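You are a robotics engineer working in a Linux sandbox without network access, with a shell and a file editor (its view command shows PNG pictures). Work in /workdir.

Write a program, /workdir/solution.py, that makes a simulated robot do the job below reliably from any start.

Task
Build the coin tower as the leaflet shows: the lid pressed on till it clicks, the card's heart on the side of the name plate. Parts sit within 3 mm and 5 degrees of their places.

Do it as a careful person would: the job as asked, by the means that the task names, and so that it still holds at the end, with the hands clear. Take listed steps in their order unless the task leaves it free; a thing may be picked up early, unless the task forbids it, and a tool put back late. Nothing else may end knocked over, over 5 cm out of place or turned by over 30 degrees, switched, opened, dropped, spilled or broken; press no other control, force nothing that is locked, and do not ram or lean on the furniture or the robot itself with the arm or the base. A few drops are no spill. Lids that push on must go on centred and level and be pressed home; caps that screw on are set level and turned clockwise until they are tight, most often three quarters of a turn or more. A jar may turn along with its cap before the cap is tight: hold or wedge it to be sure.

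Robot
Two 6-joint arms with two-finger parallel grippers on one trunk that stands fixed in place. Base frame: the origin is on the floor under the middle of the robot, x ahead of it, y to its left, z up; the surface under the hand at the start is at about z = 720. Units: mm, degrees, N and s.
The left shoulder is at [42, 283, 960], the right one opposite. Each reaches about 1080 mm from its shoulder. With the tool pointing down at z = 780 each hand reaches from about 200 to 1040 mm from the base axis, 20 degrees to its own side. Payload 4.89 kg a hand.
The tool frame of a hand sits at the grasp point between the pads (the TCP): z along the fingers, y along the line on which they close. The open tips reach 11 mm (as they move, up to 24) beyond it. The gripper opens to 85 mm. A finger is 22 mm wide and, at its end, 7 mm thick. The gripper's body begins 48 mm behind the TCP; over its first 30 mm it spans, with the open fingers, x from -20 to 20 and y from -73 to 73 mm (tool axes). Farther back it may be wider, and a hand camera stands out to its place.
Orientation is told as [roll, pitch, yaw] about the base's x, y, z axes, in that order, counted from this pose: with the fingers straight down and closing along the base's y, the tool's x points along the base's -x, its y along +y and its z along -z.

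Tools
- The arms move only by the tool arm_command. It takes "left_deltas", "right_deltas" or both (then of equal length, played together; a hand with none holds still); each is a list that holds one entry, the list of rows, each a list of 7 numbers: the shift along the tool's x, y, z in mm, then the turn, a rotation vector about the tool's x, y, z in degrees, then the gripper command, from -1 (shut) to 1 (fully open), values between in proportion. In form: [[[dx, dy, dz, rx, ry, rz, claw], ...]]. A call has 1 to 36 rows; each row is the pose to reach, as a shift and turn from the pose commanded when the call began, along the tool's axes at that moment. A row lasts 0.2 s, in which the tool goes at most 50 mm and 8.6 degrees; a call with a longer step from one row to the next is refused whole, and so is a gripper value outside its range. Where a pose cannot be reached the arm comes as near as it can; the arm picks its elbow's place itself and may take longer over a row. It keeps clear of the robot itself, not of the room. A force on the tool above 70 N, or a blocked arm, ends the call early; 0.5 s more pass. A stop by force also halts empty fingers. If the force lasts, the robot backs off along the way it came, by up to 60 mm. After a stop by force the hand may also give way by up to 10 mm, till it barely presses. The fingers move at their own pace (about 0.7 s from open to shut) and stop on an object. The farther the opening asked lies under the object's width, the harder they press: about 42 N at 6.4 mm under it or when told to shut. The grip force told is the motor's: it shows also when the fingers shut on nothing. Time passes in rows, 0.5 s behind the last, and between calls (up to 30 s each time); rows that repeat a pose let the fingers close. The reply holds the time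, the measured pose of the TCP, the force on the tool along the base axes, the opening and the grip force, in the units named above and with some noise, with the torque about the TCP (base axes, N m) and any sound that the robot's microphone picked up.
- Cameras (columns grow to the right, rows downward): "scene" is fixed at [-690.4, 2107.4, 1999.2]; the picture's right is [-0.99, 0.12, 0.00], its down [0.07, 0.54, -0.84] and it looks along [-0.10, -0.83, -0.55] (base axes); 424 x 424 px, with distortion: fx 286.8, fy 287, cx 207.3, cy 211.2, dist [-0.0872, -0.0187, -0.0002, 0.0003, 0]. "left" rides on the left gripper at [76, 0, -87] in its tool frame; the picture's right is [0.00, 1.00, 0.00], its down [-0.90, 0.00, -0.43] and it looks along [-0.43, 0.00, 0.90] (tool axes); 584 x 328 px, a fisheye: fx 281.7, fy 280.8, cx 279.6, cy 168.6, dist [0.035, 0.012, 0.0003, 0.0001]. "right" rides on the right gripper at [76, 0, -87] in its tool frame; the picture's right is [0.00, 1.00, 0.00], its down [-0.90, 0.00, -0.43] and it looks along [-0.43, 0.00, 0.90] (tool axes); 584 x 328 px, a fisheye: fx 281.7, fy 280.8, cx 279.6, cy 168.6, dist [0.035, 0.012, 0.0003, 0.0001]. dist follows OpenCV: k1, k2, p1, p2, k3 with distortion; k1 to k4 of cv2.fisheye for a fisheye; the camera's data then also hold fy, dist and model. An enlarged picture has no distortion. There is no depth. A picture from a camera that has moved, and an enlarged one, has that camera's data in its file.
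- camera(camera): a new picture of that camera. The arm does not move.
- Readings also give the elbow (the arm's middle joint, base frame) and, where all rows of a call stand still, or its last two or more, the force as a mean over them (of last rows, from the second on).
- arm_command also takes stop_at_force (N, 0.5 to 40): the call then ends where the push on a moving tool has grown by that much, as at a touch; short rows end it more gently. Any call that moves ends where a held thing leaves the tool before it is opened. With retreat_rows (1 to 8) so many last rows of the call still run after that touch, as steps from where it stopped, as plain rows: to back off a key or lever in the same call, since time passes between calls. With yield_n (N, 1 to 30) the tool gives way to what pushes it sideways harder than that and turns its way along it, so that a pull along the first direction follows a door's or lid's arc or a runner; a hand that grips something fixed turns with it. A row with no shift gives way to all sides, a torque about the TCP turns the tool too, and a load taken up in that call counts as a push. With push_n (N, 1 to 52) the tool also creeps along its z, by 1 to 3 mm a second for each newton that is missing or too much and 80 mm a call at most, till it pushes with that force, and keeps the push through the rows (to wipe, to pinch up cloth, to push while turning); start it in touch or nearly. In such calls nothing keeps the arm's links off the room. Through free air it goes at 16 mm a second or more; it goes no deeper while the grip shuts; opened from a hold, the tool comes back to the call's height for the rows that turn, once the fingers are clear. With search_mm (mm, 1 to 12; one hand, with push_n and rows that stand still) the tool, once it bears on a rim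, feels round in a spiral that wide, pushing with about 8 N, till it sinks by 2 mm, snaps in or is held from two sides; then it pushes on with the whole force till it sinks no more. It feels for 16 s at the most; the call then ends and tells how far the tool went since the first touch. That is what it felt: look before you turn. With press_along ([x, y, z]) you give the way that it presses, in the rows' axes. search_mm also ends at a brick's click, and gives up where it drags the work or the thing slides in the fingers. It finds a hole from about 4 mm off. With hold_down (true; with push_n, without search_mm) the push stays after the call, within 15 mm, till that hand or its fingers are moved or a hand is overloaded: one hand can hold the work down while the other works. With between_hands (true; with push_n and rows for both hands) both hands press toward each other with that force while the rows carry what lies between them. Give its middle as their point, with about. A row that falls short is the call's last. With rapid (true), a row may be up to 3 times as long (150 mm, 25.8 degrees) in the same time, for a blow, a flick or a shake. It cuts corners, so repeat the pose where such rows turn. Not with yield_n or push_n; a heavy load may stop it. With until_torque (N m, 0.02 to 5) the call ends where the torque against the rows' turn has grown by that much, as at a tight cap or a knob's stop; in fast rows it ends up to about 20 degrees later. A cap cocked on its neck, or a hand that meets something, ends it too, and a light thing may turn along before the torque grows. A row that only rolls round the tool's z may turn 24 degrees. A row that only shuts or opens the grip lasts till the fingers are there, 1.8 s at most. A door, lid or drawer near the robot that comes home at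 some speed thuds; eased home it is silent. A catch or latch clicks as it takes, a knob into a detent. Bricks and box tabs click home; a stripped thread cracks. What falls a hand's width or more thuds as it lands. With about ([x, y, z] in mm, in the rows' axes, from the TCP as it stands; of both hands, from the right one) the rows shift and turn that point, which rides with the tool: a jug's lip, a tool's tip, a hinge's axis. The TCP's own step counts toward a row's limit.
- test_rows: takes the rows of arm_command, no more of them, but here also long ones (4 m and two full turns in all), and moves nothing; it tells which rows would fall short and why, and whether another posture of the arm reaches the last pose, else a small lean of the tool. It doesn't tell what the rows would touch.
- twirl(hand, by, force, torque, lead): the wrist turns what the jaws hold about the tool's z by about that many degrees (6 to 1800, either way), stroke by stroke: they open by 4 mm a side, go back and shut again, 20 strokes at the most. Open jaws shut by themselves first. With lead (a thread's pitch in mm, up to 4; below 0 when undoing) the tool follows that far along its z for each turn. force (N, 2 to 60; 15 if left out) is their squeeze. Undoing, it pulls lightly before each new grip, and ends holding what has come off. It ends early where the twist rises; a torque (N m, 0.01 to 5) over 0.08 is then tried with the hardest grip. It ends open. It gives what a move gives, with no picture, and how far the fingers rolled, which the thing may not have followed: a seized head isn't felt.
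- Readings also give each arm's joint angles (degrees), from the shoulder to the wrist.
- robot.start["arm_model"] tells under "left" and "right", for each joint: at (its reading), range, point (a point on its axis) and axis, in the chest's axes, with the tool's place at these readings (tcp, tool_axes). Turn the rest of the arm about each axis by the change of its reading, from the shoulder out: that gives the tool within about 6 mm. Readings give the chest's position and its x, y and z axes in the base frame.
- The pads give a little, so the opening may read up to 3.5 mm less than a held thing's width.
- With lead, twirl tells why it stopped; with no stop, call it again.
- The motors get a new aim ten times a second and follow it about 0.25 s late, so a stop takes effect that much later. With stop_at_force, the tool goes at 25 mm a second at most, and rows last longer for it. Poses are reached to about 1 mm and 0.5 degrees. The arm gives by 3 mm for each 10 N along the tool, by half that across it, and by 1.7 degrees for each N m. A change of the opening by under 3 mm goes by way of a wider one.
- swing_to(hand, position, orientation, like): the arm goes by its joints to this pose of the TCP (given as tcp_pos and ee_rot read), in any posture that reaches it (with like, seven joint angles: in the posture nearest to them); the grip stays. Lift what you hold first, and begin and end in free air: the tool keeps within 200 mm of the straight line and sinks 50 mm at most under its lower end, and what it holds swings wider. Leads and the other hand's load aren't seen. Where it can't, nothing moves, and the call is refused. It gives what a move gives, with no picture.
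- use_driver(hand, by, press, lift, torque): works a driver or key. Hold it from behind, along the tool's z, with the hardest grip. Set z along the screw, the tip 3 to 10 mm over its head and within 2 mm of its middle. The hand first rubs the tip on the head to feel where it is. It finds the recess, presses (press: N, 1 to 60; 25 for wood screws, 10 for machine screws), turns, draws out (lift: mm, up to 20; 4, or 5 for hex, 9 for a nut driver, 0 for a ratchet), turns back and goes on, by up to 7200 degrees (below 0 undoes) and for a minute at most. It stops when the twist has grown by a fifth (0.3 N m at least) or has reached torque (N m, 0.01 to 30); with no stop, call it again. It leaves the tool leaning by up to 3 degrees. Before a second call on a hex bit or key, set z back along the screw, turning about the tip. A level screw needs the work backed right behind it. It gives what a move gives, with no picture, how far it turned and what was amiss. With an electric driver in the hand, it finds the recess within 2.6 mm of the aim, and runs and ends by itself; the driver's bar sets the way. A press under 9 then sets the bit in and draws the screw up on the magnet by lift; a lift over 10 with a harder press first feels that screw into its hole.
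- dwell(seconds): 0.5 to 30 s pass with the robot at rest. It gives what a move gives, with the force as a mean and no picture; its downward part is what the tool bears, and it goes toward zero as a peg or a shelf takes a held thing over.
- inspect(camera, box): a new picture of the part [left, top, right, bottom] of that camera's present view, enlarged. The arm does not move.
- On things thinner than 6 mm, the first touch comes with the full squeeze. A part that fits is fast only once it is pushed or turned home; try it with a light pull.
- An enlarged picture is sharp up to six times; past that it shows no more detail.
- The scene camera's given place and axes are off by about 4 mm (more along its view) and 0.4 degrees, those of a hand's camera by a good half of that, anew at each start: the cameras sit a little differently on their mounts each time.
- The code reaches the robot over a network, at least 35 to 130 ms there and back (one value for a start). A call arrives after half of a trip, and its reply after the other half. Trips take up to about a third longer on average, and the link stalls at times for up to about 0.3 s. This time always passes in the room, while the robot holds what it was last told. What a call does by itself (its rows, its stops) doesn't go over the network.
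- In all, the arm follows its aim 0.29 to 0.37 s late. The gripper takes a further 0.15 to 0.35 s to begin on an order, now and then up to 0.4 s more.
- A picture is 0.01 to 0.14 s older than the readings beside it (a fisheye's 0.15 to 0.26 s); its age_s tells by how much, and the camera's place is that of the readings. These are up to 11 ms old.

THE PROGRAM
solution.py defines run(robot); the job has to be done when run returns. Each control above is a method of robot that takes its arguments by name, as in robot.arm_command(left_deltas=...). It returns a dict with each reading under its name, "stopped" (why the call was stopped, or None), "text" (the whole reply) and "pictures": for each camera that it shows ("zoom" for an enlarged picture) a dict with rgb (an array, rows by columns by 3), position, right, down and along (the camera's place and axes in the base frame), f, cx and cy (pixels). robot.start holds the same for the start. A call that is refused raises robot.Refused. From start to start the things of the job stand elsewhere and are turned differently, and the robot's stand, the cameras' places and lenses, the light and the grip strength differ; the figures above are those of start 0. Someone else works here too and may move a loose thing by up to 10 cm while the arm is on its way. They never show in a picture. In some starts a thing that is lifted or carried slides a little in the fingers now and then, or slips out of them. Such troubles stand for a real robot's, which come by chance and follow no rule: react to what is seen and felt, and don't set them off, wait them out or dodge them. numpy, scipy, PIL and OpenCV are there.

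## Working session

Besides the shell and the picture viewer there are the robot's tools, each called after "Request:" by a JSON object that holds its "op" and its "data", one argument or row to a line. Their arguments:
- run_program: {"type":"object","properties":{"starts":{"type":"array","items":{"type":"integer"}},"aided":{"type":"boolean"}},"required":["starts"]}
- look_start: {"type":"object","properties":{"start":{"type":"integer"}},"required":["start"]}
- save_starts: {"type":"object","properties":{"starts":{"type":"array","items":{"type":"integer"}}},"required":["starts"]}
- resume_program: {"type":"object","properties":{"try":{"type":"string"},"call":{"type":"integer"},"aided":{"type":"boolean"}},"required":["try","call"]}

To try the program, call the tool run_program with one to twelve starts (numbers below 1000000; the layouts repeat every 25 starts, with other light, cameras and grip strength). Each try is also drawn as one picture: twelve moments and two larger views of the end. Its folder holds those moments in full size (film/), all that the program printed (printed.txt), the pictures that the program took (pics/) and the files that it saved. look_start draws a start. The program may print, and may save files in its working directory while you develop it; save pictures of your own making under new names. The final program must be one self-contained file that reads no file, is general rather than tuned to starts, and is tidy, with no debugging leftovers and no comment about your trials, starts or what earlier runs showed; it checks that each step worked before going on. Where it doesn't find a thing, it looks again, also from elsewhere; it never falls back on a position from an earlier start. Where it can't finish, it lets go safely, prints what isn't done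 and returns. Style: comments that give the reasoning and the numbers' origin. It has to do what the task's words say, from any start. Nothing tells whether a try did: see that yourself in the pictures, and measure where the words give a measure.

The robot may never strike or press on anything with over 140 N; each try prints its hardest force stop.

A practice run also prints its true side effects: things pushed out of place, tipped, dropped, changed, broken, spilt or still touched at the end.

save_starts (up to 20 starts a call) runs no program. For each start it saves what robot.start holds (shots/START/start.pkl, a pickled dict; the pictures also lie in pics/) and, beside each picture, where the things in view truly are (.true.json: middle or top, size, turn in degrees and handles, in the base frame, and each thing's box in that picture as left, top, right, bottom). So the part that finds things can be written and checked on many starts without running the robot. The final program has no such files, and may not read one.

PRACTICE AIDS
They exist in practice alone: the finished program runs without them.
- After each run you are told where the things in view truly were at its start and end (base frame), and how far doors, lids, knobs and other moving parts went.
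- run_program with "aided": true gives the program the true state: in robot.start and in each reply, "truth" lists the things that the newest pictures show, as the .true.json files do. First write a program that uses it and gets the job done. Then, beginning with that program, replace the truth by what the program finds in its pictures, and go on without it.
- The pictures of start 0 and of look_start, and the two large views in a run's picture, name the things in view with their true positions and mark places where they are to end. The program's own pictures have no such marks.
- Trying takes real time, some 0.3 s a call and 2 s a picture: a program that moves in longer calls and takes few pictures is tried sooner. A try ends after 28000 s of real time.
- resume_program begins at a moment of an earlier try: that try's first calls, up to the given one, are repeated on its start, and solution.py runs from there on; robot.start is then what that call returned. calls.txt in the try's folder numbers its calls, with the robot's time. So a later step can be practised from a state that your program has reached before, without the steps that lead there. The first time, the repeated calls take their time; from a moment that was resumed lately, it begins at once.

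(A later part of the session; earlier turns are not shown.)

```bash
cd /workdir && cat dev/src/60_*.py dev/src/70_*.py
```

```text
# --------------------------------------------------------------------------
# Moving and looking.
# --------------------------------------------------------------------------

ROW_MM, ROW_DEGREES, MAX_ROWS = 42.0, 7.5, 36         # a little under what a row and a call allow
ROOM = 18                                             # mm kept round the hand on its way: it cuts corners
BACK_OFF = frame((0, 0, -70))                         # where the fingers come from and go back to
PARKED = {hand: aimed((600, side * 540, 1220), (640, side * 190, TABLE_GUESS)) for hand, side in SIDE.items()}


class Scene:
    """Where the things were last seen, and which of them are built together."""

    def __init__(self):
        self.table, self.place, self.tower = TABLE_GUESS, {}, ["base"]

    def solid(self, *without):
        things = [moved(T, SHAPES[name].solid) for name, T in self.place.items() if name not in without]
        return join(box(250, 1400, -1000, 1000, 0, self.table), *things)

    def blockers(self, name):
        """What may hide a thing; the case is clear and the board lies under everything."""
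        return self.solid(name, "case", "board")[1:]

    def points(self, name):
        return apply(self.place[name], SHAPES[name].mid)

    def seats(self, name):
        """The poses in which a part is in its place; the case and the lid fit either way round."""
        seat = self.place[STEPS[name].onto] @ STEPS[name].seat
        return [seat] + [seat @ frame(R=turn(z=180))] * (name in ("case", "lid"))

    def seat_near(self, name, T):
        return min(self.seats(name), key=lambda seat: apart(seat, T)[1])

    def move_tower(self, member, T):
        """The base is loose: where one member of the tower has gone, the others have gone with it."""
        change = T @ inv(self.place[member])
        for name in self.tower:
            self.place[name] = change @ self.place[name]


class Body:
    """The robot: its readings, moves along checked ways, and pictures."""

    def __init__(self, robot, scene):
        self.robot, self.scene, self.reading = robot, scene, robot.start
        self.arms = {hand: Arm(hand, robot.start) for hand in HANDS}
        self.cameras = {hand: Camera(robot.start["pictures"][hand]) for hand in HANDS}
        self.asked_opening = {hand: FULL_OPENING for hand in HANDS}
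        self.clicked = False
        self.holds = {}                               # for a hand that holds a part: its name and the grip

    def tool(self, hand):
        R = Rotation.from_euler("xyz", self.reading[hand + "_ee_rot"], degrees=True).as_matrix()
        return frame(self.reading[hand + "_tcp_pos"], R @ DOWN)

    def opening(self, hand):
        return self.reading[hand + "_gripper_width"]

    def force(self, hand):
        return np.array(self.reading.get(hand + "_mean force", self.reading[hand + "_ft_force"]))

    def nearest_hand(self, T):
        return min(HANDS, key=lambda hand: apart(self.tool(hand), T)[0])

    def held_pose(self, hand):
        return self.tool(hand) @ inv(self.holds[hand][1].pose)

    def load(self, hand):
        """The solid that a hand holds, in its tool's axes."""
        if hand not in self.holds:
            return NOTHING
        name, grip = self.holds[hand]
        return moved(inv(grip.pose), SHAPES[name].solid)

    def solid(self, hand, T=None):
        T = self.tool(hand) if T is None else T
        links = self.arms[hand].links(T)
        return join(moved(T, hand_solid(self.opening(hand))), NOTHING if links is None else links)

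    def obstacles(self, hand):
        other = OTHER[hand]
        return join(self.scene.solid(), ROBOT_STAND, self.solid(other), moved(self.tool(other), self.load(other)))

    def send(self, hand, steps, **options):
        """One call; the steps are poses relative to the tool's present aim. Returns why it stopped."""
        claw = 2 * self.asked_opening[hand] / FULL_OPENING - 1
        rows = [[*map(float, step[:3, 3]), *map(float, turn_vector(step)), float(claw)] for step in steps]
        self.reading = self.robot.arm_command(**{hand + "_deltas": [rows]}, **options)
        stopped = self.reading["stopped"]
        self.clicked |= any(sound in self.reading["text"].partition("heard:")[2] for sound in ("click", "snap"))
        for holder, (name, grip) in self.holds.items():
            if self.opening(holder) < grip.width - 5 or (holder == hand and "left the tool" in (stopped or "")):
                del self.holds[holder]
                raise Setback(f"the {name} slipped out of the fingers")
        return stopped

    def set_fingers(self, hand, opening):
        if opening != self.asked_opening[hand]:
            self.asked_opening[hand] = opening
            self.send(hand, [np.eye(4)] * 3)

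    def follow(self, hand, goals, pace=1.0):
        """Go through the poses in straight lines."""
        here = self.tool(hand)
        poses = [P for A, B in zip([here] + goals, goals)
                 for P in self.arms[hand].between(A, B, pace * ROW_MM, pace * ROW_DEGREES)]
        poses += poses[-1:] * 2                       # the arm trails its aim by up to two rows
        while poses:
            # A row's turn is told from the call's start, so a call must stay under half a turn.
            batch = list(itertools.takewhile(lambda P: apart(here, P)[1] < 170, poses[:MAX_ROWS]))
            stopped = self.send(hand, [inv(here) @ P for P in batch])
            if stopped:
                raise Setback(f"the {hand} hand was stopped: {stopped}")
            here, poses = batch[-1], poses[len(batch):]

    def feel(self, hand, goal, force, step=5.0, by=None):
        """Go straight to a pose, or `by` another, `step` mm a row. Returns why it stopped, if something pushed back."""
        here = self.tool(hand)
        changes = [inv(here) @ T for T in (here, by, goal) if T is not None]
        ends = [np.append(T[:3, 3], np.radians(turn_vector(T))) for T in changes]
        counts = [max(np.divide(apart(A, B), (step, 2))) for A, B in zip(changes, changes[1:])]
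        counts = np.multiply(counts, min(1, (MAX_ROWS - 3) / (sum(counts) + 1e-9))).astype(int) + 1
        rows = [row for a, b, count in zip(ends, ends[1:], counts) for row in np.linspace(a, b, count + 1)[1:]]
        return self.send(hand, [nudge(row, np.zeros(3)) for row in rows + rows[-1:]], stop_at_force=force)

    def circle(self, hand, radius, depth):
        """Rub twice round a level circle, aiming `depth` mm under where the hand is, and end in its middle."""
        here = self.tool(hand)
        shifts = [radius * min(1, a / 270) * turn(z=a)[:, 0] for a in range(0, 900, 45)] + [np.zeros(3)] * 2
        self.send(hand, [inv(here) @ frame(shift - depth * UP) @ here for shift in shifts])

    def back_off(self, hand):
        self.feel(hand, self.tool(hand) @ BACK_OFF, 10)

    def route(self, hand, goal):
        """Waypoints of the quickest clear way, by poses over and behind its ends or before the shoulder."""
        arm, start, obstacles = self.arms[hand], self.tool(hand), self.obstacles(hand)
        load = self.load(hand)
        solid = join(hand_solid(self.opening(hand)), load, moved(frame((0, 0, 15)), load))    # it may slide out a bit
        ends = [(T[:3, 3], arm.gap(T, solid, obstacles)) for T in (start, goal)]

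        def clear(P):
            # Near its ends a way cannot have more room than they have.
            needed = min(ROOM, *[gap - 2 + 0.05 * norm(P[:3, 3] - end) for end, gap in ends])
            return arm.gap(P, solid, obstacles) >= needed

        stops = [start, goal]
        for T, height in itertools.product((start, goal), self.scene.table + np.array([0, 170, 270, 400])):
            homeward = frame(120 * unit((arm.root - T[:3, 3]) * (1, 1, 0)))
            home = arm.pose(np.array([520, arm.side * 280, height]), -UP, arm.roll(T))
            poses = (raised(P, max(0, height - P[2, 3])) for P in (T, T @ BACK_OFF @ BACK_OFF, homeward @ T, home))
            stops += filter(clear, poses)
        rows = np.array([[max(np.divide(apart(A, B), (ROW_MM, ROW_DEGREES))) + 3 for B in stops] for A in stops])
        checked = set()
        for _ in range(200):                          # legs are checked only when the quickest way needs them
            _, onward = dijkstra(rows, indices=1, return_predecessors=True)
            if onward[0] < 0:
                break
            way = [0]
            while way[-1] != 1:
                way.append(onward[way[-1]])
            for a, b in set(zip(way, way[1:])) - checked:
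                checked.add((a, b))
                if not all(map(clear, arm.between(stops[a], stops[b], 25, 12))):
                    rows[a, b] = rows[b, a] = np.inf
            if np.isfinite(rows[way[:-1], way[1:]]).all():
                return [stops[k] for k in way[1:]]
        return None

    def go(self, hand, goal):
        way = self.route(hand, goal)
        if way is None:
            raise Setback(f"the {hand} hand has no clear way")
        self.follow(hand, way, 0.6 if hand in self.holds else 1.0)

    def park(self, *hands):
        """Out of the other arm's way, looking over the table from the side. A hemmed-in hand goes last."""
        away = [hand for hand in hands if apart(self.tool(hand), PARKED[hand])[0] > 15]
        for hand in sorted(away, key=lambda hand: len(away) > 1 and self.route(hand, PARKED[hand]) is None):
            self.go(hand, PARKED[hand])
        for hand in hands:
            self.set_fingers(hand, FULL_OPENING)

    def face(self, hand, points, wanted, distance, roll=None, keep_off=NOTHING):
        """Bring a camera to where it sees most of the points, near the wanted directions, distance and wrist roll."""
        arm, centre = self.arms[hand], (points.min(0) + points.max(0)) / 2
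        roll = np.clip(arm.roll(self.tool(hand)), -120, 120) if roll is None else roll
        obstacles = self.obstacles(hand)
        options = []
        for azimuth, elevation, farther in itertools.product(range(0, 360, 15), range(15, 85, 10), (0, 100, 250)):
            direction = turn(z=azimuth) @ turn(y=-elevation)[:, 0]
            eye = centre + (distance + farther) * direction
            cost = angle(direction, np.atleast_2d(wanted)).min() + farther / 5
            cost += 120 * hidden(obstacles, points[::len(points) // 30 + 1], eye).mean()
            surplus = arm.roll(aimed(eye, centre)) - roll
            options += [(cost + abs(extra) / 6, eye, surplus + extra) for extra in range(-135, 181, 45)]
        obstacles, solid = join(obstacles, keep_off), hand_solid(FULL_OPENING)
        poses = (aimed(eye, centre, spin) for _, eye, spin in cheapest_first(options))
        for T in itertools.islice((T for T in poses if arm.gap(T, solid, obstacles) > ROOM + 7), 12):
            way = self.route(hand, T)
            if way:
                self.follow(hand, way)
                return self.set_fingers(hand, FULL_OPENING)
        raise Setback(f"the {hand} camera has nowhere to look from")

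    def picture(self, hand, points=None):
        """An enlarged picture that just holds the points or, without any, of all that the fingers leave free."""
        camera, pose = self.cameras[hand], self.tool(hand) @ CAMERA_MOUNT
        centre, half = np.array([0, -0.24]), 0.58
        if points is not None:
            local = apply(inv(pose), points)
            flat = local[:, :2] / np.maximum(local[:, 2:], 1)
            centre = (flat.min(0) + flat.max(0)) / 2
            half = np.clip(np.ptp(flat, axis=0).max() / 2 + 0.05, 0.16, 0.6)   # 0.16 is the sharpest enlargement
        lens = camera.lens
        ends = centre + half * np.array([[-1, 0], [0, -1], [1, 0], [0, 1]])
        matrix = np.array([[lens["f"], 0, lens["cx"]], [0, lens["fy"], lens["cy"]], [0, 0, 1]])
        pixels = cv2.fisheye.distortPoints(ends[None], matrix, np.asarray(lens["dist"], float))[0]
        size = np.array(lens["rgb"].shape[1::-1])
        low = np.clip([pixels[0, 0], pixels[1, 1]], 0, size - 60)
        high = np.clip([pixels[2, 0], pixels[3, 1]], low + 60, size)
        reply = self.robot.inspect(camera=hand, box=[int(v) for v in (*low, *high)])
        return View(reply["pictures"]["zoom"], camera, pose[:3, 3],
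                    join(moved(self.tool(hand), finger_solid(self.opening(hand))), self.solid(OTHER[hand])))


# --------------------------------------------------------------------------
# Planning: which hand takes a part how, and whether it passes it to the other.
# --------------------------------------------------------------------------

# A grip: the tool's pose in the part's axes, the width held, the opening before and after, how poor a
# hold it is, and whether it is good enough to fit the part with.
Grip = collections.namedtuple("Grip", "pose width opening cost precise")
HOVER = 10                                            # mm under a part while it is measured over its seat


def grips(contact, along, across, width, tilts, depths, cost=0.0, precise=False):
    """Grips that close `across` on a point; the fingers point `along`, tilted about the closing line.

    A depth is how far the tips reach past the point; at 11 mm the pads have a square hold round it.
    """
    found = []
    for tilt, depth, y in itertools.product(tilts, depths, (across, -across)):
        z = turn(*tilt * across) @ along
        pose = frame(contact - z * (fingertip(width) - depth), np.column_stack([np.cross(y, z), y, z]))
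        found.append(Grip(pose, width, min(width + 20, FULL_OPENING),
                          cost + abs(tilt) / 4 + 1.5 * (max(depths) - depth), precise))
    return found


def swept(grip):
    """The room that a hand takes while it closes or opens."""
    return join(hand_solid(grip.opening), finger_solid(grip.width + 4))


def hands_gap(first, second):
    return clearance(*(moved(grip.pose, swept(grip)) for grip in (first, second)))


def part_grips(name):
    """The grips from above that fit a part, and others for picking it up however it may lie."""
    found = []
    if name in RAMP_HEIGHT:
        top, chute = RAMP_HEIGHT[name], chute_pose(RAMP_HEIGHT[name])
        found += grips((0, 0, top - 16), -UP, Y, 30, range(-60, 61, 12), (17, 10, 3), precise=True)
        found += grips((0, 0, 7), UP, Y, 30, range(-100, 101, 20), (6, 1))
        found += grips(apply(chute, (36, 0, 0)), -chute[:3, 0], Y, 30, range(-100, 101, 20), (7,), 5)
        for s in (-1, 1):
            found += grips((0, 0, (top - 38) / 2), s * Y, X, 16, range(-60, 61, 20), (9, 2))
            found += grips(apply(chute, (36, 0, 0)), s * Y, chute[:3, 2], 6, range(-60, 61, 20), (10, 3), 25)
    elif name == "case":
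        for z, along in ((CASE_HEIGHT, -UP), (0, UP)):
            for x in (0, -35, 35):
                found += grips((x, 0, z) + 20 * along, along, Y, 44, range(-60, 61, 15), (17, 8), abs(x) / 3, z > 0)
            # Lying flat it is too wide for the fingers, so one of them goes in at an open end, as far as
            # its tilt allows with 2.5 mm to spare above and below, and they pinch a narrow wall.
            for s, t, (tilt, depth) in itertools.product((-1, 1), (-1, 1), ((30, 16), (45, 13), (58, 10), (68, 3))):
                y = (16.5 - 11 / np.cos(np.radians(tilt))) * t * along[2]
                found += grips((s * 55.5, y, z), along, t * X, 3, (tilt,), (depth,), 16 - depth)
        for s in (-1, 1):
            found += grips((-37 * s, 0, 45), s * X, Y, 44, range(-45, 46, 15), (17, 8), 5)
    elif name == "lid":
        for x, s in itertools.product((0, -42, 42), (-1, 1)):
            found += grips((x, 0, 13), s * UP, Y, 48, range(-84, 85, 12), (9, 6, 3, 0), abs(x) / 4, x == 0 > s)
            if x:
                found += grips((x, 0, 9.5), s * Y, UP, 19, range(-60, 61, 20), (5, -5), 10)
    else:
        found += grips((0, 0, 80), -UP, Y, 4, range(-45, 46, 15), (17, 8), precise=True)
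        for contact, along in (((0, 0, 14), UP), ((26, 0, 30), -X), ((-26, 0, 30), X), ((26, 0, 70), -X), ((-26, 0, 70), X)):
            found += grips(contact, along, Y, 4, range(-45, 46, 15), (12, 0))
        # Lying flat it just fits between the open fingers.
        for z, s in itertools.product((12, 30, 50, 70, 88), (-1, 1)):
            found += grips((0, 0, z), s * Y, X, 80, (-40, -20, 0, 20, 40), (10, 5, 1.5, 0.5), 10 + abs(z - 50) / 2)
    return [grip for grip in found if clearance(moved(grip.pose, swept(grip)), SHAPES[name].solid) > 1.5]


class Planner:
    """Chooses grips and poses for one part among the things as they stand."""

    def __init__(self, body, name):
        self.arms, self.name, self.scene = body.arms, name, body.scene
        self.obstacles = join(self.scene.solid(name), ROBOT_STAND)
        self.grips = part_grips(name)

    def cost(self, hand, grip, part, lift=40):
        """How awkward it is to reach the part at a pose with this grip and to lift it; inf if impossible."""
        arm, T = self.arms[hand], part @ grip.pose
        if T[2, 2] > 0:
            return np.inf
        solid, least = swept(grip), np.inf
        for P in (T, T @ BACK_OFF, raised(T, lift), T @ frame(BACK_OFF[:3, 3] / 2), raised(T, lift / 2)):
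            least = min(least, arm.gap(P, solid, self.obstacles))
            if least < 1.5:
                return np.inf
        crossing = max(0, -SIDE[hand] * apply(T, (0, 0, -150))[1])
        return 60 / least + crossing / 12 + angle(T[:3, 2], -UP) / 10 + max(0, abs(arm.roll(T)) - 150)

    def seating(self, hand, grip):
        """The cost of fitting the part with this grip, and the best of its seats."""
        return min(((self.cost(hand, grip, seat, STEPS[self.name].entry + HOVER) if grip.precise else np.inf, seat)
                    for seat in self.scene.seats(self.name)), key=lambda option: option[0])

    def passes(self, holds):
        """Ways to pass the part from one of the (cost, hand, grip) holds to a grip that can fit it."""
        takers = {hand: cheapest_first((grip.cost + self.seating(hand, grip)[0], grip) for grip in self.grips)
                  for hand in HANDS}
        options = []
        for cost, hand, grip in holds:
            for onward, second in takers[OTHER[hand]]:
                spread = angle(grip.pose[:3, 2], second.pose[:3, 2])
                # Side by side the wrists would collide; head-on they would be stretched straight.
                gap = hands_gap(grip, second) if 35 < spread < 150 else 0
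                if gap > 4:
                    options.append((cost + onward + 150 / gap + max(0, spread - 110) / 3, hand, grip, second))
        return cheapest_first(options)[:40]

    def meeting(self, hand, grip, second, near):
        """A pose of the part in free air where both hands reach it, each leaning to its own side."""
        shape, other = SHAPES[self.name], OTHER[hand]
        a, b = grip.pose[:3, 2], second.pose[:3, 2]
        across, up = SIDE[hand] * unit(b - a), -unit(a + b)
        spots = np.array(list(itertools.product((500, 620), (-200, 0, 200), self.scene.table + np.array([150, 280]))))
        turns = sorted(itertools.product((0, -30, 30, -55, 55), (0, -30, 30)), key=norm)
        giver = join(swept(grip), moved(inv(grip.pose), shape.solid))
        for spot, (yaw, lean) in itertools.product(sorted(spots, key=lambda spot: norm(spot - near)), turns):
            part = frame(spot, turn(z=yaw) @ turn(y=lean) @ [np.cross(across, up), across, up]) @ frame(-shape.centre)
            A, B = part @ grip.pose, part @ second.pose
            if all(arm.gap(T @ back, solid, self.obstacles) > ROOM + 7 and abs(arm.roll(T)) < 150
                   for arm, T, solid in ((self.arms[hand], A, giver), (self.arms[other], B, swept(second)))
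                   for back in (np.eye(4), BACK_OFF)):
                links = self.arms[hand].links(A), self.arms[other].links(B)
                if min(clearance(links[0], join(links[1], moved(B, HAND_BODY))),
                       clearance(links[1], moved(A, HAND_BODY))) > ROOM + 7:
                    return part
        return None

    def first_grip(self):
        """The hand and grip for picking the part up; if possible one that can also fit it."""
        here = self.scene.place[self.name]
        holds = cheapest_first((grip.cost + self.cost(hand, grip, here), hand, grip)
                               for hand in HANDS for grip in self.grips)
        for _, hand, grip in cheapest_first((cost + self.seating(*hold)[0], *hold) for cost, *hold in holds):
            return hand, grip
        for _, hand, grip, second in self.passes(holds[:40]):
            if self.meeting(hand, grip, second, here[:3, 3]) is not None:
                return hand, grip
        raise Setback(f"no grip suits the {self.name} where it lies")

    def next_grip(self, hand, grip, near):
        """Where the other hand takes the part over, and with which grip."""
        for _, _, _, second in self.passes([(0, hand, grip)]):
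            part = self.meeting(hand, grip, second, near)
            if part is not None:
                return part, second
        raise Setback(f"the {self.name} cannot be passed to the other hand")

    def as_held(self, grip, pose):
        """The grip as it was measured. One that has slid far is no longer good for fitting the part."""
        precise = any(planned.precise and planned.width == grip.width and np.less(apart(planned.pose, pose), 10).all()
                      for planned in self.grips)
        return grip._replace(pose=pose, precise=precise)

    def resting_place(self, hand, grip, turns, near):
        """A free spot on the board or the table where this grip can put the part, in one of these stable turns."""
        shape, board = SHAPES[self.name], self.scene.place["board"]
        spots = [*apply(board, list(itertools.product(range(-240, 241, 40), (-70, 0, 70), [0]))),
                 *np.array(list(itertools.product(range(440, 801, 60), range(-480, 481, 60), [self.scene.table])))]
        footprint = block(1.5 * shape.radius + 50, 1.5 * shape.radius + 50, 2, 100)
        for spot in sorted(spots, key=lambda spot: norm(spot - near)):
            if clearance(moved(frame(spot), footprint), self.obstacles) > 0:
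                poses = [resting(shape, turn(z=yaw) @ R, *spot) for R in turns for yaw in range(0, 360, 45)]
                for _, T in cheapest_first((self.cost(hand, grip, raised(T, 10)), T) for T in poses):
                    return T
        return None
```

```bash
cd /workdir && cat dev/src/80_*.py dev/src/90_*.py
```

```text
# --------------------------------------------------------------------------
# Keeping track of the things.
# --------------------------------------------------------------------------

SEEN, SURE = 0.36, 0.42           # a fit scores about 0.2 by chance, and from 0.5 up at a thing's true pose
ALLOWED = (2.5, 4.5)              # mm and degrees: the task's 3 and 5, less the error of measuring


class Watch:
    """Takes pictures and keeps the scene true to them."""

    def __init__(self, body):
        self.body, self.scene, self.place = body, body.scene, body.scene.place
        self.outlooks = itertools.cycle([(380, 190, 1330), (760, 120, 1200), (420, 360, 1130), (520, 30, 1250)])

    def survey(self, hands=HANDS):
        """Wide pictures of the table from above and from the side, each time from a new outlook."""
        views, outlook = [], next(self.outlooks)
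        for hand in hands:
            eye, target = np.array([outlook, (670, 190, TABLE_GUESS)]) * (1, SIDE[hand], 1)
            self.body.go(hand, aimed(eye, target))
            views.append(self.body.picture(hand))
            self.body.park(hand)
            views.append(self.body.picture(hand))
        return views

    def two_sides(self, hand, subjects, elevation, first=None, keep_off=NOTHING):
        """Close pictures of each set of points, from two directions that are nearly square to each other."""
        wanted = turn(z=-SIDE[hand] * 25) @ turn(y=elevation) @ -X if first is None else first
        views = []
        for _ in range(2):
            self.body.face(hand, subjects[0], wanted, 280, keep_off=keep_off)
            views += [self.body.picture(hand, points) for points in subjects]
            sight = unit((views[-1].eye - subjects[0].mean(0)) * (1, 1, 0)) + np.tan(np.radians(elevation)) * UP
            wanted = [turn(z=azimuth) @ sight for azimuth in (-105, 105)]
        return views

    def set_up(self):
        """Find the base, calibrate the cameras on it, then find the board and the leaflet."""
        wide = self.survey()
        guesses = base_guesses(wide, TABLE_GUESS)
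        points = np.concatenate([apply(T, SHAPES["base"].mid) for T in guesses])
        views = list(wide)
        for hand in HANDS:
            views.append(self.body.picture(hand, points))
            # Rolling the wrist tells an error of the camera's seat from an error of the base's pose.
            for elevation, roll in ((75, -100), (45, 0), (75, 100)):
                self.body.face(hand, points, turn(y=elevation) @ -X, 340, SIDE[hand] * roll)
                views.append(self.body.picture(hand, points))
            self.body.park(hand)
        cameras = list(self.body.cameras.values())
        base, score = calibrate(cameras, views, max(guesses, key=lambda T: calibrate(cameras, views, T)[1]))
        if score < SEEN:
            raise Setback("the base was not found")
        self.scene.table = base[2, 3] - BOARD_THICKNESS
        self.place["base"] = base
        self.place["board"], _ = best_fit(wide, SHAPES["board"], [base @ BOARD_FROM_BASE], stiffness=RESTING)
        leaflet, score = find_leaflet(wide, self.place["board"])
        if score < SEEN:
            raise Setback("the leaflet was not found")
        self.place["leaflet"] = leaflet
        self.search(wide, STEPS)

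    def hints(self, name):
        """Poses worth trying first: where a part was last seen, its seat and, for the card, its stand."""
        last = [self.place[name]] if name in self.place else []
        seat = self.scene.seats(name)[:1] if STEPS[name].onto in self.scene.tower else []
        return last + seat + [self.place["board"] @ STAND_ON_BOARD] * (name == "card")

    def search(self, views, names):
        """Look for things all over the table; what is not found is forgotten."""
        low, high = np.array([*REACH_LOW, self.scene.table]), np.array([*REACH_HIGH, self.scene.table + 210])
        for name in names:
            blockers = self.scene.blockers(name)
            if name == "base":
                guesses = [self.place[name], *base_guesses(views, self.scene.table)]
                self.scene.move_tower(name, best_fit(views, SHAPES[name], guesses, blockers, RESTING)[0])
                continue
            self.place[name], score = find(views, name, low, high, self.hints(name), blockers)
            if score < SEEN:
                del self.place[name]

    def take_stock(self):
        """Park the hands and check that the loose things are still where they were."""
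        self.body.park(*HANDS)
        views = [self.body.picture(hand) for hand in HANDS]
        loose = ["base"] + [name for name in STEPS if name not in self.scene.tower]
        lost = [name for name in loose if name not in self.place
                or fit(views, SHAPES[name], self.place[name], COARSE, self.scene.blockers(name))[1] < SEEN]
        if lost:
            self.search(self.survey(), lost)

    def locate(self, name):
        """Measure a loose part from close by. Returns the pictures."""
        if name not in self.place:
            raise Setback(f"the {name} is not in sight")
        centre = apply(self.place[name], SHAPES[name].centre)
        views = self.two_sides("left" if centre[1] > 0 else "right", [self.scene.points(name)], 50)
        low = np.array([*centre[:2] - 150, self.scene.table])
        self.place[name], score = find(views, name, low, centre + 150, self.hints(name), self.scene.blockers(name))
        if score < SURE:
            del self.place[name]
            raise Setback(f"the {name} is not where it was seen")
        return views

    def measure_held(self, hand, views):
        """The pose of a held part, which may have turned between the pads or slid down their whole length."""
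        (name, grip), tool = self.body.holds[hand], self.body.tool(hand)
        downhill = -unit(tool[2, :3] * (1, 0, 1))
        guesses = [tool @ nudge(np.append(mm * downhill, np.radians(degrees) * Y), (0, 0, 10)) @ inv(grip.pose)
                   for mm in (0, -6, *range(6, 37, 6)) for degrees in (0, -7, 7, -14, 14, -22, 22, -32, 32)]
        T, score = best_fit(views, SHAPES[name], guesses, self.scene.blockers(name))
        if score < SEEN:
            raise Setback(f"the {name} is not seen in the fingers")
        return T

    def measure_tower(self, member, views, hiding=NOTHING):
        """Measure a member of the tower, which can only have slid and turned on the board. False if it is not there."""
        before = self.place[member]
        T, score = best_fit(views, SHAPES[member], [before], join(self.scene.blockers(member), hiding), LEVEL)
        if score > SEEN:
            self.scene.move_tower(member, raised(T, before[2, 3] - T[2, 3]))
        return score > SEEN

    def in_place(self, name, views):
        """Whether a part that no hand holds is seen in its seat."""
        if apart(self.place[name], self.scene.seat_near(name, self.place[name]))[0] > 10:
            return False
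        if not self.measure_tower(STEPS[name].onto, views):
            raise Setback("the tower is not where it was")
        self.place[name], score = best_fit(views, SHAPES[name], self.hints(name), self.scene.blockers(name))
        misfit = apart(self.place[name], self.scene.seat_near(name, self.place[name]))
        return (score > SEEN and np.less(misfit, ALLOWED).all()
                and (name != "card" or heart_sign(views, self.place[name]) > 0))

    def check(self, name):
        """Take the working hand away and see with the other that the part sits as it should."""
        hand, points = self.body.nearest_hand(self.place[name]), self.scene.points(name)
        self.body.park(hand)
        both = np.concatenate([points, self.scene.points(STEPS[name].onto)])
        if not self.in_place(name, self.two_sides(OTHER[hand], [points, both], 35)):
            raise Setback(f"the {name} does not sit in its place")


# --------------------------------------------------------------------------
# The job.
# --------------------------------------------------------------------------

TOUCH, PUSH = 6, 10               # N: well over the sensor's noise; enough to slide a part down a lead-in
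LID_PUSHES = (22, 35, 48)         # N, tried in turn; push_n allows 52
ATTEMPTS = 10
# The fits leave about 0.4 mm of play and the arm misses its aim by as much, so a part that catches is
# tried again a little to each side.
SIDESTEPS = [(0, 0), (0, 0), (0.8, 0.8), (-0.8, -0.8), (0.8, -0.8), (-0.8, 0.8)]


class Job:
    def __init__(self, robot):
        self.scene = Scene()
        self.place = self.scene.place
        self.body = Body(robot, self.scene)
        self.watch = Watch(self.body)
        self.setbacks = (Setback, robot.Refused)
        self.lay = np.eye(3)                          # how the part in hand was turned when it was picked up

    def grasp(self, name, hand, grip, part, views):
        """Reach for a part, with a last look on the way, and close the fingers on it."""
        body = self.body
        body.set_fingers(hand, grip.opening)
        body.go(hand, part @ grip.pose @ BACK_OFF)
        view = body.picture(hand, apply(part, SHAPES[name].mid))
        blockers = self.scene.blockers(name)
        part, _ = fit(views + [view], SHAPES[name], part, FINE, blockers)
        if confirmed(view, SHAPES[name], part, blockers) < SEEN:
            raise Setback(f"the {name} has moved")
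        if body.feel(hand, part @ grip.pose, TOUCH) or apart(body.tool(hand), part @ grip.pose)[0] > 4:
            body.back_off(hand)
            raise Setback(f"the fingers met something on their way to the {name}")
        body.set_fingers(hand, 0)
        # The pads may give by 3.5 mm.
        if not max(grip.width - 4, 1) < body.opening(hand) < grip.width + 2:
            body.set_fingers(hand, grip.opening)
            body.back_off(hand)
            raise Setback(f"the fingers missed the {name}")
        body.holds[hand] = name, grip

    def let_go(self, hand):
        _, grip = self.body.holds.pop(hand)
        self.body.set_fingers(hand, grip.opening)
        self.body.back_off(hand)

    def pick(self, name, views):
        hand, grip = Planner(self.body, name).first_grip()
        self.body.park(OTHER[hand])
        self.grasp(name, hand, grip, self.place[name], views)
        self.lay = self.place.pop(name)[:3, :3]
        self.lift_clear(hand)

    def lift_clear(self, hand):
        """Straight up, out of a stand or off a post, until the load is free all round."""
        body = self.body
        for height in range(0, 200, 10):
            T = raised(body.tool(hand), height)
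            if clearance(moved(T, body.load(hand)), self.scene.solid()) > ROOM + 7:
                break
        if body.feel(hand, T, PUSH):
            raise Setback("the part catches as it is lifted")

    def measure_grip(self, hand, planner, part):
        name, grip = self.body.holds[hand]
        grip = planner.as_held(grip, inv(part) @ self.body.tool(hand))
        self.body.holds[hand] = name, grip
        return grip

    def hand_over(self, hand, planner):
        """Pass the part in free air to the other hand, which takes it the way it is to be fitted."""
        body, taker = self.body, OTHER[hand]
        name, grip = body.holds[hand]
        for _ in range(3):
            meeting, second = planner.next_grip(hand, grip, body.held_pose(hand)[:3, 3])
            body.park(taker)
            body.go(hand, meeting @ grip.pose)
            points = apply(meeting, SHAPES[name].mid)
            views = self.watch.two_sides(taker, [points], 25, -meeting[:3, 1] if name == "card" else None)
            views.append(body.picture(hand, points))
            part = right_way_round(views, name, self.watch.measure_held(hand, views))
            grip = self.measure_grip(hand, planner, part)
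            if np.less(apart(part, meeting), (25, 15)).all() and hands_gap(grip, second) > 3:
                self.grasp(name, taker, second, part, views)
                self.let_go(hand)
                body.park(hand)
                return taker
        raise Setback(f"the {name} keeps shifting in the fingers")

    def sight(self, hand, planner, keep_off):
        """Measure the held part and what it goes onto in the same pictures, so that camera errors cancel."""
        body, watch = self.body, self.watch
        name, _ = body.holds[hand]
        onto, mid = STEPS[name].onto, SHAPES[name].mid
        points = apply(body.held_pose(hand), np.concatenate([mid, mid[mid[:, 2] < 5] - 30 * UP]))
        views = watch.two_sides(OTHER[hand], [points, np.concatenate([points, self.scene.points(onto)])], 25,
                                keep_off=keep_off)
        views.append(body.picture(hand, points))
        part = watch.measure_held(hand, views)
        grip = self.measure_grip(hand, planner, part)
        if not watch.measure_tower(onto, views, NOTHING if name == "case" else moved(part, SHAPES[name].solid)):
            watch.search(views, ["base"])
            raise Setback("the tower has been moved")
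        if planner.seating(hand, grip)[0] == np.inf:
            raise Setback(f"the {name} has slid too far in the fingers")
        return self.scene.seat_near(name, part), grip

    def lower(self, hand, seat, grip, height):
        """Line the part up at a height over the seat and feel down until it bears. Returns how high it still is."""
        body = self.body
        while True:
            # The last aim lies 5 mm under the seat: the arm gives by 3 mm before it pushes with 10 N.
            aim = max(height - 50, -5)
            stopped = body.feel(hand, raised(seat, aim) @ grip.pose, PUSH, 2, by=raised(seat, height) @ grip.pose)
            if stopped or aim == -5:
                return body.held_pose(hand)[2, 3] - seat[2, 3]
            height = aim - 2

    def locked(self, name):
        """A lid that has clicked must not be lifted again: the case would come with it."""
        return name == "lid" and self.body.clicked

    def insert(self, hand, planner):
        """Carry the part over its seat, line it up by sight and feel it down."""
        body = self.body
        name, grip = body.holds[hand]
        seat, height = planner.seating(hand, grip)[1], STEPS[name].entry + HOVER
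        body.park(OTHER[hand])
        # Stay a pad's length higher until the hand's own camera shows that the part has not slid.
        body.go(hand, raised(seat, height + 38) @ grip.pose)
        part = body.held_pose(hand)
        if confirmed(body.picture(hand, apply(part, SHAPES[name].mid)), SHAPES[name], part, NOTHING) > 0.7:
            if body.feel(hand, raised(seat, height) @ grip.pose, TOUCH, 3):
                body.feel(hand, raised(body.tool(hand), HOVER), PUSH)
        for x, y in SIDESTEPS:
            seat, grip = self.sight(hand, planner, body.solid(hand, seat @ grip.pose))
            if np.greater(apart(body.held_pose(hand), raised(seat, height)), (7, 4)).any():
                body.feel(hand, raised(seat, height) @ grip.pose, TOUCH, 2, by=raised(seat, height + 3) @ grip.pose)
                continue
            aim = seat @ frame((x, y, 0))
            left = self.lower(hand, aim, grip, height - 3)
            if left > 3:
                body.circle(hand, 1.3, 2)             # friction holds it on the lead-in; 2 mm make about 7 N
                left = self.lower(hand, aim, grip, left - 1)
            if left < 3 or self.locked(name):
                self.place[name] = seat
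                return self.let_go(hand)
            # The arm's joints have play: it holds its line only if it last moved the same way, downwards.
            height = min(left + 7, height)
            body.feel(hand, raised(body.tool(hand), 7), PUSH, 2, by=raised(body.tool(hand), 10))
        raise Setback(f"the {name} does not go in")

    def press_lid(self):
        """Press on the lid's middle with shut fingers, harder each time, until it clicks."""
        body, lid = self.body, self.place["lid"]
        hand = body.nearest_hand(lid)
        arm = body.arms[hand]
        touching = arm.pose(apply(lid, UP * (LID_HEIGHT + fingertip(0))), -UP, arm.roll(body.tool(hand)))
        body.set_fingers(hand, 0)
        body.go(hand, raised(touching, 20))
        if body.feel(hand, raised(touching, -6), TOUCH, 2):
            for force in LID_PUSHES:
                if not body.clicked:
                    body.send(hand, [np.eye(4)] * 10, push_n=force)
        body.follow(hand, [raised(body.tool(hand), 40)], 0.3)
        if not body.clicked:
            raise Setback("the lid did not click")

    def install(self, name):
        """One step of the leaflet, taken up from whatever state the last attempt left."""
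        body, watch = self.body, self.watch
        if not body.holds:
            watch.take_stock()
            views = watch.locate(name)
            if not (self.locked(name) or watch.in_place(name, views)):
                self.pick(name, views)
        for hand, (_, grip) in list(body.holds.items()):
            planner = Planner(body, name)
            if planner.seating(hand, grip)[0] == np.inf:
                hand = self.hand_over(hand, planner)
            self.insert(hand, planner)
        if name == "lid" and not self.locked(name):
            self.press_lid()
        watch.check(name)

    def put_down(self, hand):
        """Lower the part until it touches: on a free spot or, if none can be reached, where it is."""
        body = self.body
        name, grip = body.holds[hand]
        spot = Planner(body, name).resting_place(hand, grip, [self.lay, np.eye(3)], body.held_pose(hand)[:3, 3])
        if spot is not None and body.route(hand, raised(spot, 40) @ grip.pose):
            body.go(hand, raised(spot, 40) @ grip.pose)
        part = body.held_pose(hand)
        height = apply(part, SHAPES[name].hull)[:, 2].min() - self.scene.table
        self.lower(hand, raised(part, -height), grip, height)
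        self.place[name] = body.held_pose(hand)
        self.let_go(hand)

    def recover(self, keep_hold):
        """Get clear after a setback. A held part is lifted free, and put down unless it is to be tried again."""
        for hand in list(self.body.holds):
            self.lift_clear(hand)
            if not keep_hold:
                self.put_down(hand)

    def persist(self, action, *arguments):
        """Try something until it works, ATTEMPTS times at the most."""
        for attempt in range(ATTEMPTS):
            try:
                self.recover(keep_hold=attempt % 3 > 0)
                action(*arguments)
                return True
            except self.setbacks as why:
                print(f"Setback: {why}.")
        return False

    def build(self):
        if self.persist(self.watch.set_up):
            for name in STEPS:
                self.body.clicked = False
                if not self.persist(self.install, name):
                    break
                self.scene.tower.append(name)
        self.persist(self.body.park, *HANDS)
        return [name for name in STEPS if name not in self.scene.tower]


def run(robot):
    missing = Job(robot).build()
    print(f"Not done: {', '.join(missing)} not fitted." if missing else "The coin tower is built.")
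```

Request:
{"op": "run_program", "data": {
  "starts": [5,6,10,11,12,13,14,17]
}}

```text
start 5: the program ran to its end; ended at 1553 s after 504 calls; force stops 0; side effects: tower case was dropped, not set down; picture: runs/016_start5/film.png
truly, at the start (base frame, mm): red coin ramp middle [878.0, 269.0, 754.0], turned 98.0 degrees; yellow coin ramp middle [665.0, -164.0, 769.0], turned -108.0 degrees; blue coin ramp middle [650.0, 355.0, 762.0], turned 65.0 degrees; clear case middle [772.0, 246.0, 799.0], turned -5.0 degrees; heart card middle [800.0, -195.0, 782.0], turned -84.0 degrees; slotted lid middle [840.0, -40.0, 741.0], turned -97.0 degrees; coin tower base middle [705.0, 40.0, 798.0], turned -90.0 degrees; grey job board middle [770.0, 40.0, 736.0], turned -90.0 degrees
truly, at the end (base frame, mm): red coin ramp middle [878.0, 270.0, 754.0], turned 98.0 degrees; yellow coin ramp middle [706.0, 68.0, 799.0], turned 90.0 degrees; blue coin ramp middle [650.0, 355.0, 762.0], turned 65.0 degrees; clear case middle [706.0, 90.0, 821.0], turned -90.0 degrees; heart card middle [708.0, -26.0, 804.0], turned -90.0 degrees; slotted lid middle [706.0, 90.0, 892.0], turned 90.0 degrees
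truly, parts that move: brown mailer left lid wing turns from 90 (shut) to 0 (open) degrees: 0 at the start, 0 to 0 on the way, 0 at the end; brown mailer left outer wall turns from 90 (shut) to 0 (open) degrees: -0 at the start, -0 to -0 on the way, -0 at the end; brown mailer left inner wall turns from 90 (shut) to 0 (open) degrees: 0 at the start, 0 to 0 on the way, 0 at the end
7x no grip suits the red where it lies. 7x drop. 1x the card is not where it was seen. 1x the fingers missed the card. Not done: red, blue not fitted.
pass yel cas lid lid pass pass car[1.3 3.0] cpu 158

start 6: the program ran to its end; ended at 2157 s after 680 calls; force stops 0; side effects: tower case was dropped, not set down; picture: runs/016_start6/film.png
truly, at the start (base frame, mm): red coin ramp middle [495.0, 256.0, 735.0], turned 115.0 degrees; yellow coin ramp middle [556.0, -285.0, 769.0], turned -61.0 degrees; blue coin ramp middle [512.0, -24.0, 750.0], turned 22.0 degrees; clear case middle [753.0, 184.0, 799.0], turned -131.0 degrees; heart card middle [700.0, -245.0, 782.0], turned -84.0 degrees; slotted lid middle [769.0, -308.0, 741.0], turned 119.0 degrees; coin tower base middle [605.0, -10.0, 798.0], turned -90.0 degrees; coin tower leaflet middle [941.0, 36.0, 853.0], turned -89.0 degrees; grey job board middle [670.0, -10.0, 736.0], turned -90.0 degrees
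truly, at the end (base frame, mm): red coin ramp middle [605.0, 62.0, 784.0], turned -91.0 degrees; yellow coin ramp middle [604.0, 18.0, 799.0], turned 91.0 degrees; blue coin ramp middle [605.0, 62.0, 837.0], turned -90.0 degrees; clear case middle [605.0, 40.0, 821.0], turned -90.0 degrees; heart card middle [544.0, -79.0, 747.0], turned -90.0 degrees; slotted lid middle [605.0, 41.0, 893.0], turned -91.0 degrees
truly, parts that move: brown mailer front wall turns from 90 (shut) to 0 (open) degrees: 0 at the start, 0 to 0 on the way, 0 at the end; brown mailer left outer wall turns from 90 (shut) to 0 (open) degrees: -0 at the start, -0 to -0 on the way, -0 at the end; brown mailer left lid wing turns from 90 (shut) to 0 (open) degrees: 0 at the start, 0 to 0 on the way, 0 at the end; brown mailer left inner wall turns from 90 (shut) to 0 (open) degrees: 0 at the start, 0 to 0 on the way, 0 at the end
8x drop. 2x the fingers missed the case. 4x the fingers missed the card. 1x no grip suits the card where it lies. 1x the card is not where it was seen. Not done: card not fitted.
pass pass red pass yel pass blu pass pass pass cas cas pass pass lid cpu 211

start 10: the program ran to its end; ended at 1854 s after 573 calls; force stops 0; side effects: tower case was dropped, not set down; picture: runs/016_start10/film.png
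truly, at the start (base frame, mm): red coin ramp middle [737.0, -28.0, 754.0], turned -84.0 degrees; yellow coin ramp middle [470.0, -295.0, 757.0], turned -68.0 degrees; blue coin ramp middle [417.0, 121.0, 735.0], turned 115.0 degrees; clear case middle [636.0, 240.0, 799.0], turned -131.0 degrees; heart card middle [650.0, -295.0, 782.0], turned -84.0 degrees; slotted lid middle [457.0, -68.0, 732.0], turned 92.0 degrees; coin tower base middle [555.0, -60.0, 798.0], turned -90.0 degrees; grey job board middle [620.0, -60.0, 736.0], turned -90.0 degrees; coin tower leaflet middle [890.0, -9.0, 853.0], turned -95.0 degrees
truly, at the end (base frame, mm): red coin ramp middle [555.0, 12.0, 784.0], turned -89.0 degrees; yellow coin ramp middle [544.0, -50.0, 769.0], turned 90.0 degrees; blue coin ramp middle [556.0, 12.0, 837.0], turned -86.0 degrees; clear case middle [680.0, 12.0, 773.0], turned -122.0 degrees; heart card middle [497.0, -202.0, 747.0], turned -100.0 degrees; slotted lid middle [457.0, -68.0, 732.0], turned 92.0 degrees
truly, parts that move: brown mailer tuck flap turns from 90 (shut) to 0 (open) degrees: -0 at the start, -0 to -0 on the way, -0 at the end; brown mailer back wall turns from 90 (shut) to 0 (open) degrees: -0 at the start, -0 to -0 on the way, -0 at the end; brown mailer lid turns from 90 (shut) to 0 (open) degrees: -0 at the start, -0 to -0 on the way, -0 at the end; brown mailer front wall turns from 90 (shut) to 0 (open) degrees: 0 at the start, 0 to 0 on the way, 0 at the end; brown mailer left outer wall turns from 90 (shut) to 0 (open) degrees: -0 at the start, -0 to -0 on the way, -0 at the end
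6x drop. 6x no grip suits the yellow where it lies. 4x the case is not in sight. 1x the case is not where it was seen. 2x the fingers missed the card. 4x no grip suits the card where it lies. Not done: yellow, case, lid, card not fitted.
pass red pass pass blu pass pass pass cpu 306

start 11: the program ran to its end; ended at 1149 s after 399 calls; force stops 2, the hardest at 76 N; side effects: tower case was dropped, not set down; picture: runs/016_start11/film.png
truly, at the start (base frame, mm): red coin ramp middle [485.0, 251.0, 754.0], turned 78.0 degrees; yellow coin ramp middle [567.0, -320.0, 757.0], turned 114.0 degrees; blue coin ramp middle [703.0, 25.0, 762.0], turned 4.0 degrees; clear case middle [639.0, 194.0, 799.0], turned 147.0 degrees; heart card middle [650.0, -245.0, 782.0], turned -84.0 degrees; slotted lid middle [425.0, -59.0, 732.0], turned 50.0 degrees; coin tower base middle [555.0, -10.0, 798.0], turned -90.0 degrees; grey job board middle [620.0, -10.0, 736.0], turned -90.0 degrees
truly, at the end (base frame, mm): red coin ramp middle [462.0, 241.0, 735.0], turned 45.0 degrees; yellow coin ramp middle [554.0, 18.0, 799.0], turned 92.0 degrees; blue coin ramp middle [703.0, 25.0, 762.0], turned 4.0 degrees; clear case middle [596.0, 280.0, 799.0], turned -85.0 degrees; heart card middle [500.0, -81.0, 756.0], turned -91.0 degrees; slotted lid middle [423.0, -58.0, 729.0], turned 52.0 degrees
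1x the red has moved. 1x the red slipped out of the fingers. 5x no grip suits the red where it lies. 4x drop. 3x the fingers missed the case. 1x the left hand was stopped: stopped in row 8 (right hand): the 1x the left hand was stopped: stopped in row 10 (right hand): th 6x no grip suits the card where it lies. Not done: red, blue, case, lid, card not fitted.
yel pass pass pass pass 52.1 cpu 147

start 12: the program ran to its end; ended at 1631 s after 543 calls; force stops 0; side effects: none; picture: runs/016_start12/film.png
truly, at the start (base frame, mm): red coin ramp middle [558.0, 245.0, 754.0], turned 169.0 degrees; yellow coin ramp middle [506.0, -168.0, 757.0], turned -76.0 degrees; blue coin ramp middle [763.0, 112.0, 762.0], turned -173.0 degrees; clear case middle [734.0, 353.0, 799.0], turned -147.0 degrees; heart card middle [700.0, -145.0, 782.0], turned -84.0 degrees; slotted lid middle [755.0, -1.0, 741.0], turned -111.0 degrees; coin tower base middle [605.0, 90.0, 798.0], turned -90.0 degrees; grey job board middle [670.0, 90.0, 736.0], turned -90.0 degrees; coin tower leaflet middle [930.0, 181.0, 853.0], turned -86.0 degrees
truly, at the end (base frame, mm): red coin ramp middle [605.0, 161.0, 784.0], turned -90.0 degrees; yellow coin ramp middle [605.0, 118.0, 799.0], turned 90.0 degrees; blue coin ramp middle [606.0, 161.0, 837.0], turned -90.0 degrees; clear case middle [605.0, 139.0, 821.0], turned -90.0 degrees; heart card middle [676.0, 5.0, 748.0], turned -90.0 degrees; slotted lid middle [605.0, 139.0, 892.0], turned 90.0 degrees
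truly, parts that move: brown mailer front wall turns from 90 (shut) to 0 (open) degrees: 0 at the start, 0 to 0 on the way, 0 at the end
7x drop. 1x the fingers met something on their way to the case. 1x the case slipped out of the fingers. 6x no grip suits the card where it lies. Not done: card not fitted.
red yel pass blu[2.2 0.8] pass pass pass pass pass cas lid[1.6 1.0] lid cpu 181

start 13: the program ran to its end; ended at 1479 s after 499 calls; force stops 0; side effects: tower case was dropped, not set down; picture: runs/016_start13/film.png
truly, at the start (base frame, mm): red coin ramp middle [681.0, 211.0, 754.0], turned 77.0 degrees; yellow coin ramp middle [649.0, -338.0, 769.0], turned 69.0 degrees; blue coin ramp middle [479.0, 226.0, 762.0], turned -18.0 degrees; clear case middle [379.0, -26.0, 787.0], turned 111.0 degrees; heart card middle [600.0, -295.0, 782.0], turned -84.0 degrees; slotted lid middle [626.0, -101.0, 741.0], turned -84.0 degrees; coin tower leaflet middle [831.0, -64.0, 853.0], turned -92.0 degrees; grey job board middle [570.0, -60.0, 736.0], turned -90.0 degrees; coin tower base middle [505.0, -60.0, 798.0], turned -90.0 degrees
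truly, at the end (base frame, mm): red coin ramp middle [505.0, 12.0, 784.0], turned -89.0 degrees; yellow coin ramp middle [572.0, -65.0, 747.0], turned 145.0 degrees; blue coin ramp middle [505.0, 12.0, 837.0], turned -90.0 degrees; clear case middle [505.0, -10.0, 821.0], turned 90.0 degrees; heart card middle [534.0, -267.0, 772.0], turned -180.0 degrees; slotted lid middle [505.0, -10.0, 892.0], turned -90.0 degrees
truly, parts that move: brown mailer left outer wall turns from 90 (shut) to 0 (open) degrees: -0 at the start, -0 to -0 on the way, -0 at the end; brown mailer left inner wall turns from 90 (shut) to 0 (open) degrees: 0 at the start, 0 to 0 on the way, 0 at the end
8x drop. 6x no grip suits the yellow where it lies. 6x no grip suits the card where it lies. Not done: yellow, card not fitted.
red blu pass pass cas[7.7 0.2] cas[7.4 0.3] cas lid[5.3 3.5] lid[1.5 0.4] lid cpu 169

start 14: the program ran to its end; ended at 1643 s after 522 calls; force stops 0; side effects: tower case was dropped, not set down; picture: runs/016_start14/film.png
truly, at the start (base frame, mm): red coin ramp middle [659.0, 152.0, 754.0], turned -146.0 degrees; yellow coin ramp middle [836.0, -334.0, 769.0], turned -88.0 degrees; blue coin ramp middle [812.0, -2.0, 762.0], turned 10.0 degrees; clear case middle [469.0, 14.0, 742.0], turned -121.0 degrees; heart card middle [750.0, -295.0, 782.0], turned -84.0 degrees; slotted lid middle [774.0, -173.0, 741.0], turned -124.0 degrees; coin tower base middle [655.0, -60.0, 798.0], turned -90.0 degrees; grey job board middle [720.0, -60.0, 736.0], turned -90.0 degrees
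truly, at the end (base frame, mm): red coin ramp middle [656.0, 11.0, 784.0], turned -90.0 degrees; yellow coin ramp middle [654.0, -33.0, 799.0], turned 94.0 degrees; blue coin ramp middle [655.0, 12.0, 837.0], turned -93.0 degrees; clear case middle [758.0, -178.0, 774.0], turned 17.0 degrees; heart card middle [667.0, -148.0, 804.0], turned -89.0 degrees; slotted lid middle [775.0, -174.0, 742.0], turned -124.0 degrees
truly, parts that move: brown mailer right outer wall turns from 90 (shut) to 0 (open) degrees: -0 at the start, -0 to -0 on the way, -0 at the end; brown mailer front wall turns from 90 (shut) to 0 (open) degrees: 0 at the start, 0 to 0 on the way, 0 at the end; brown mailer back wall turns from 90 (shut) to 0 (open) degrees: -0 at the start, -0 to -0 on the way, -0 at the end; brown mailer lid turns from 90 (shut) to 0 (open) degrees: -0 at the start, -0 to -0 on the way, -0 at the end; brown mailer tuck flap turns from 90 (shut) to 0 (open) degrees: -0 at the start, -0 to -0 on the way, -0 at the end; brown mailer left outer wall turns from 90 (shut) to 0 (open) degrees: -0 at the start, -0 to -0 on the way, -0 at the end
6x drop. 1x the case slipped out of the fingers. 1x the case is not where it was seen. 3x the case is not in sight. 1x the card slipped out of the fingers. 3x no grip suits the card where it lies. 2x the fingers missed the card. Not done: case, lid, card not fitted.
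pass red pass yel pass blu pass cas[7.8 0.3] cas[7.9 0.2] cpu 213

start 17: the program ran to its end; ended at 2544 s after 828 calls; force stops 0; side effects: none; picture: runs/016_start17/film.png
truly, at the start (base frame, mm): red coin ramp middle [801.0, 257.0, 754.0], turned 58.0 degrees; yellow coin ramp middle [701.0, -254.0, 769.0], turned 26.0 degrees; blue coin ramp middle [790.0, 106.0, 762.0], turned -86.0 degrees; clear case middle [527.0, 260.0, 742.0], turned -78.0 degrees; heart card middle [800.0, -195.0, 782.0], turned -84.0 degrees; slotted lid middle [822.0, -58.0, 741.0], turned -138.0 degrees; coin tower base middle [705.0, 40.0, 798.0], turned -90.0 degrees
truly, at the end (base frame, mm): red coin ramp middle [706.0, 112.0, 784.0], turned -90.0 degrees; yellow coin ramp middle [706.0, 68.0, 799.0], turned 91.0 degrees; blue coin ramp middle [706.0, 112.0, 837.0], turned -88.0 degrees; clear case middle [706.0, 90.0, 821.0], turned 90.0 degrees; heart card middle [576.0, 7.0, 760.0], turned 14.0 degrees; slotted lid middle [706.0, 90.0, 892.0], turned 90.0 degrees
truly, parts that move: brown mailer lid turns from 90 (shut) to 0 (open) degrees: -0 at the start, -0 to -0 on the way, -0 at the end; brown mailer front wall turns from 90 (shut) to 0 (open) degrees: 0 at the start, 0 to 0 on the way, 0 at the end; brown mailer left inner wall turns from 90 (shut) to 0 (open) degrees: 0 at the start, 0 to 0 on the way, 0 at the end
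9x drop. 1x the right hand has no clear way. 1x the tower is not where it was. 1x the case does not go in. 3x the fingers missed the case. 2x the left hand has no clear way. 3x no grip suits the card where it lies. Not done: card not fitted.
pass red pass yel pass blu blu pass pass 6.7 6.7 7.0 6.8 6.5 6.6 7.8 7.8 7.3 7.4 6.9 6.9 6.7 pass pass pass pass cas lid[11.1 13.7] lid lid pass pass cpu 251
```

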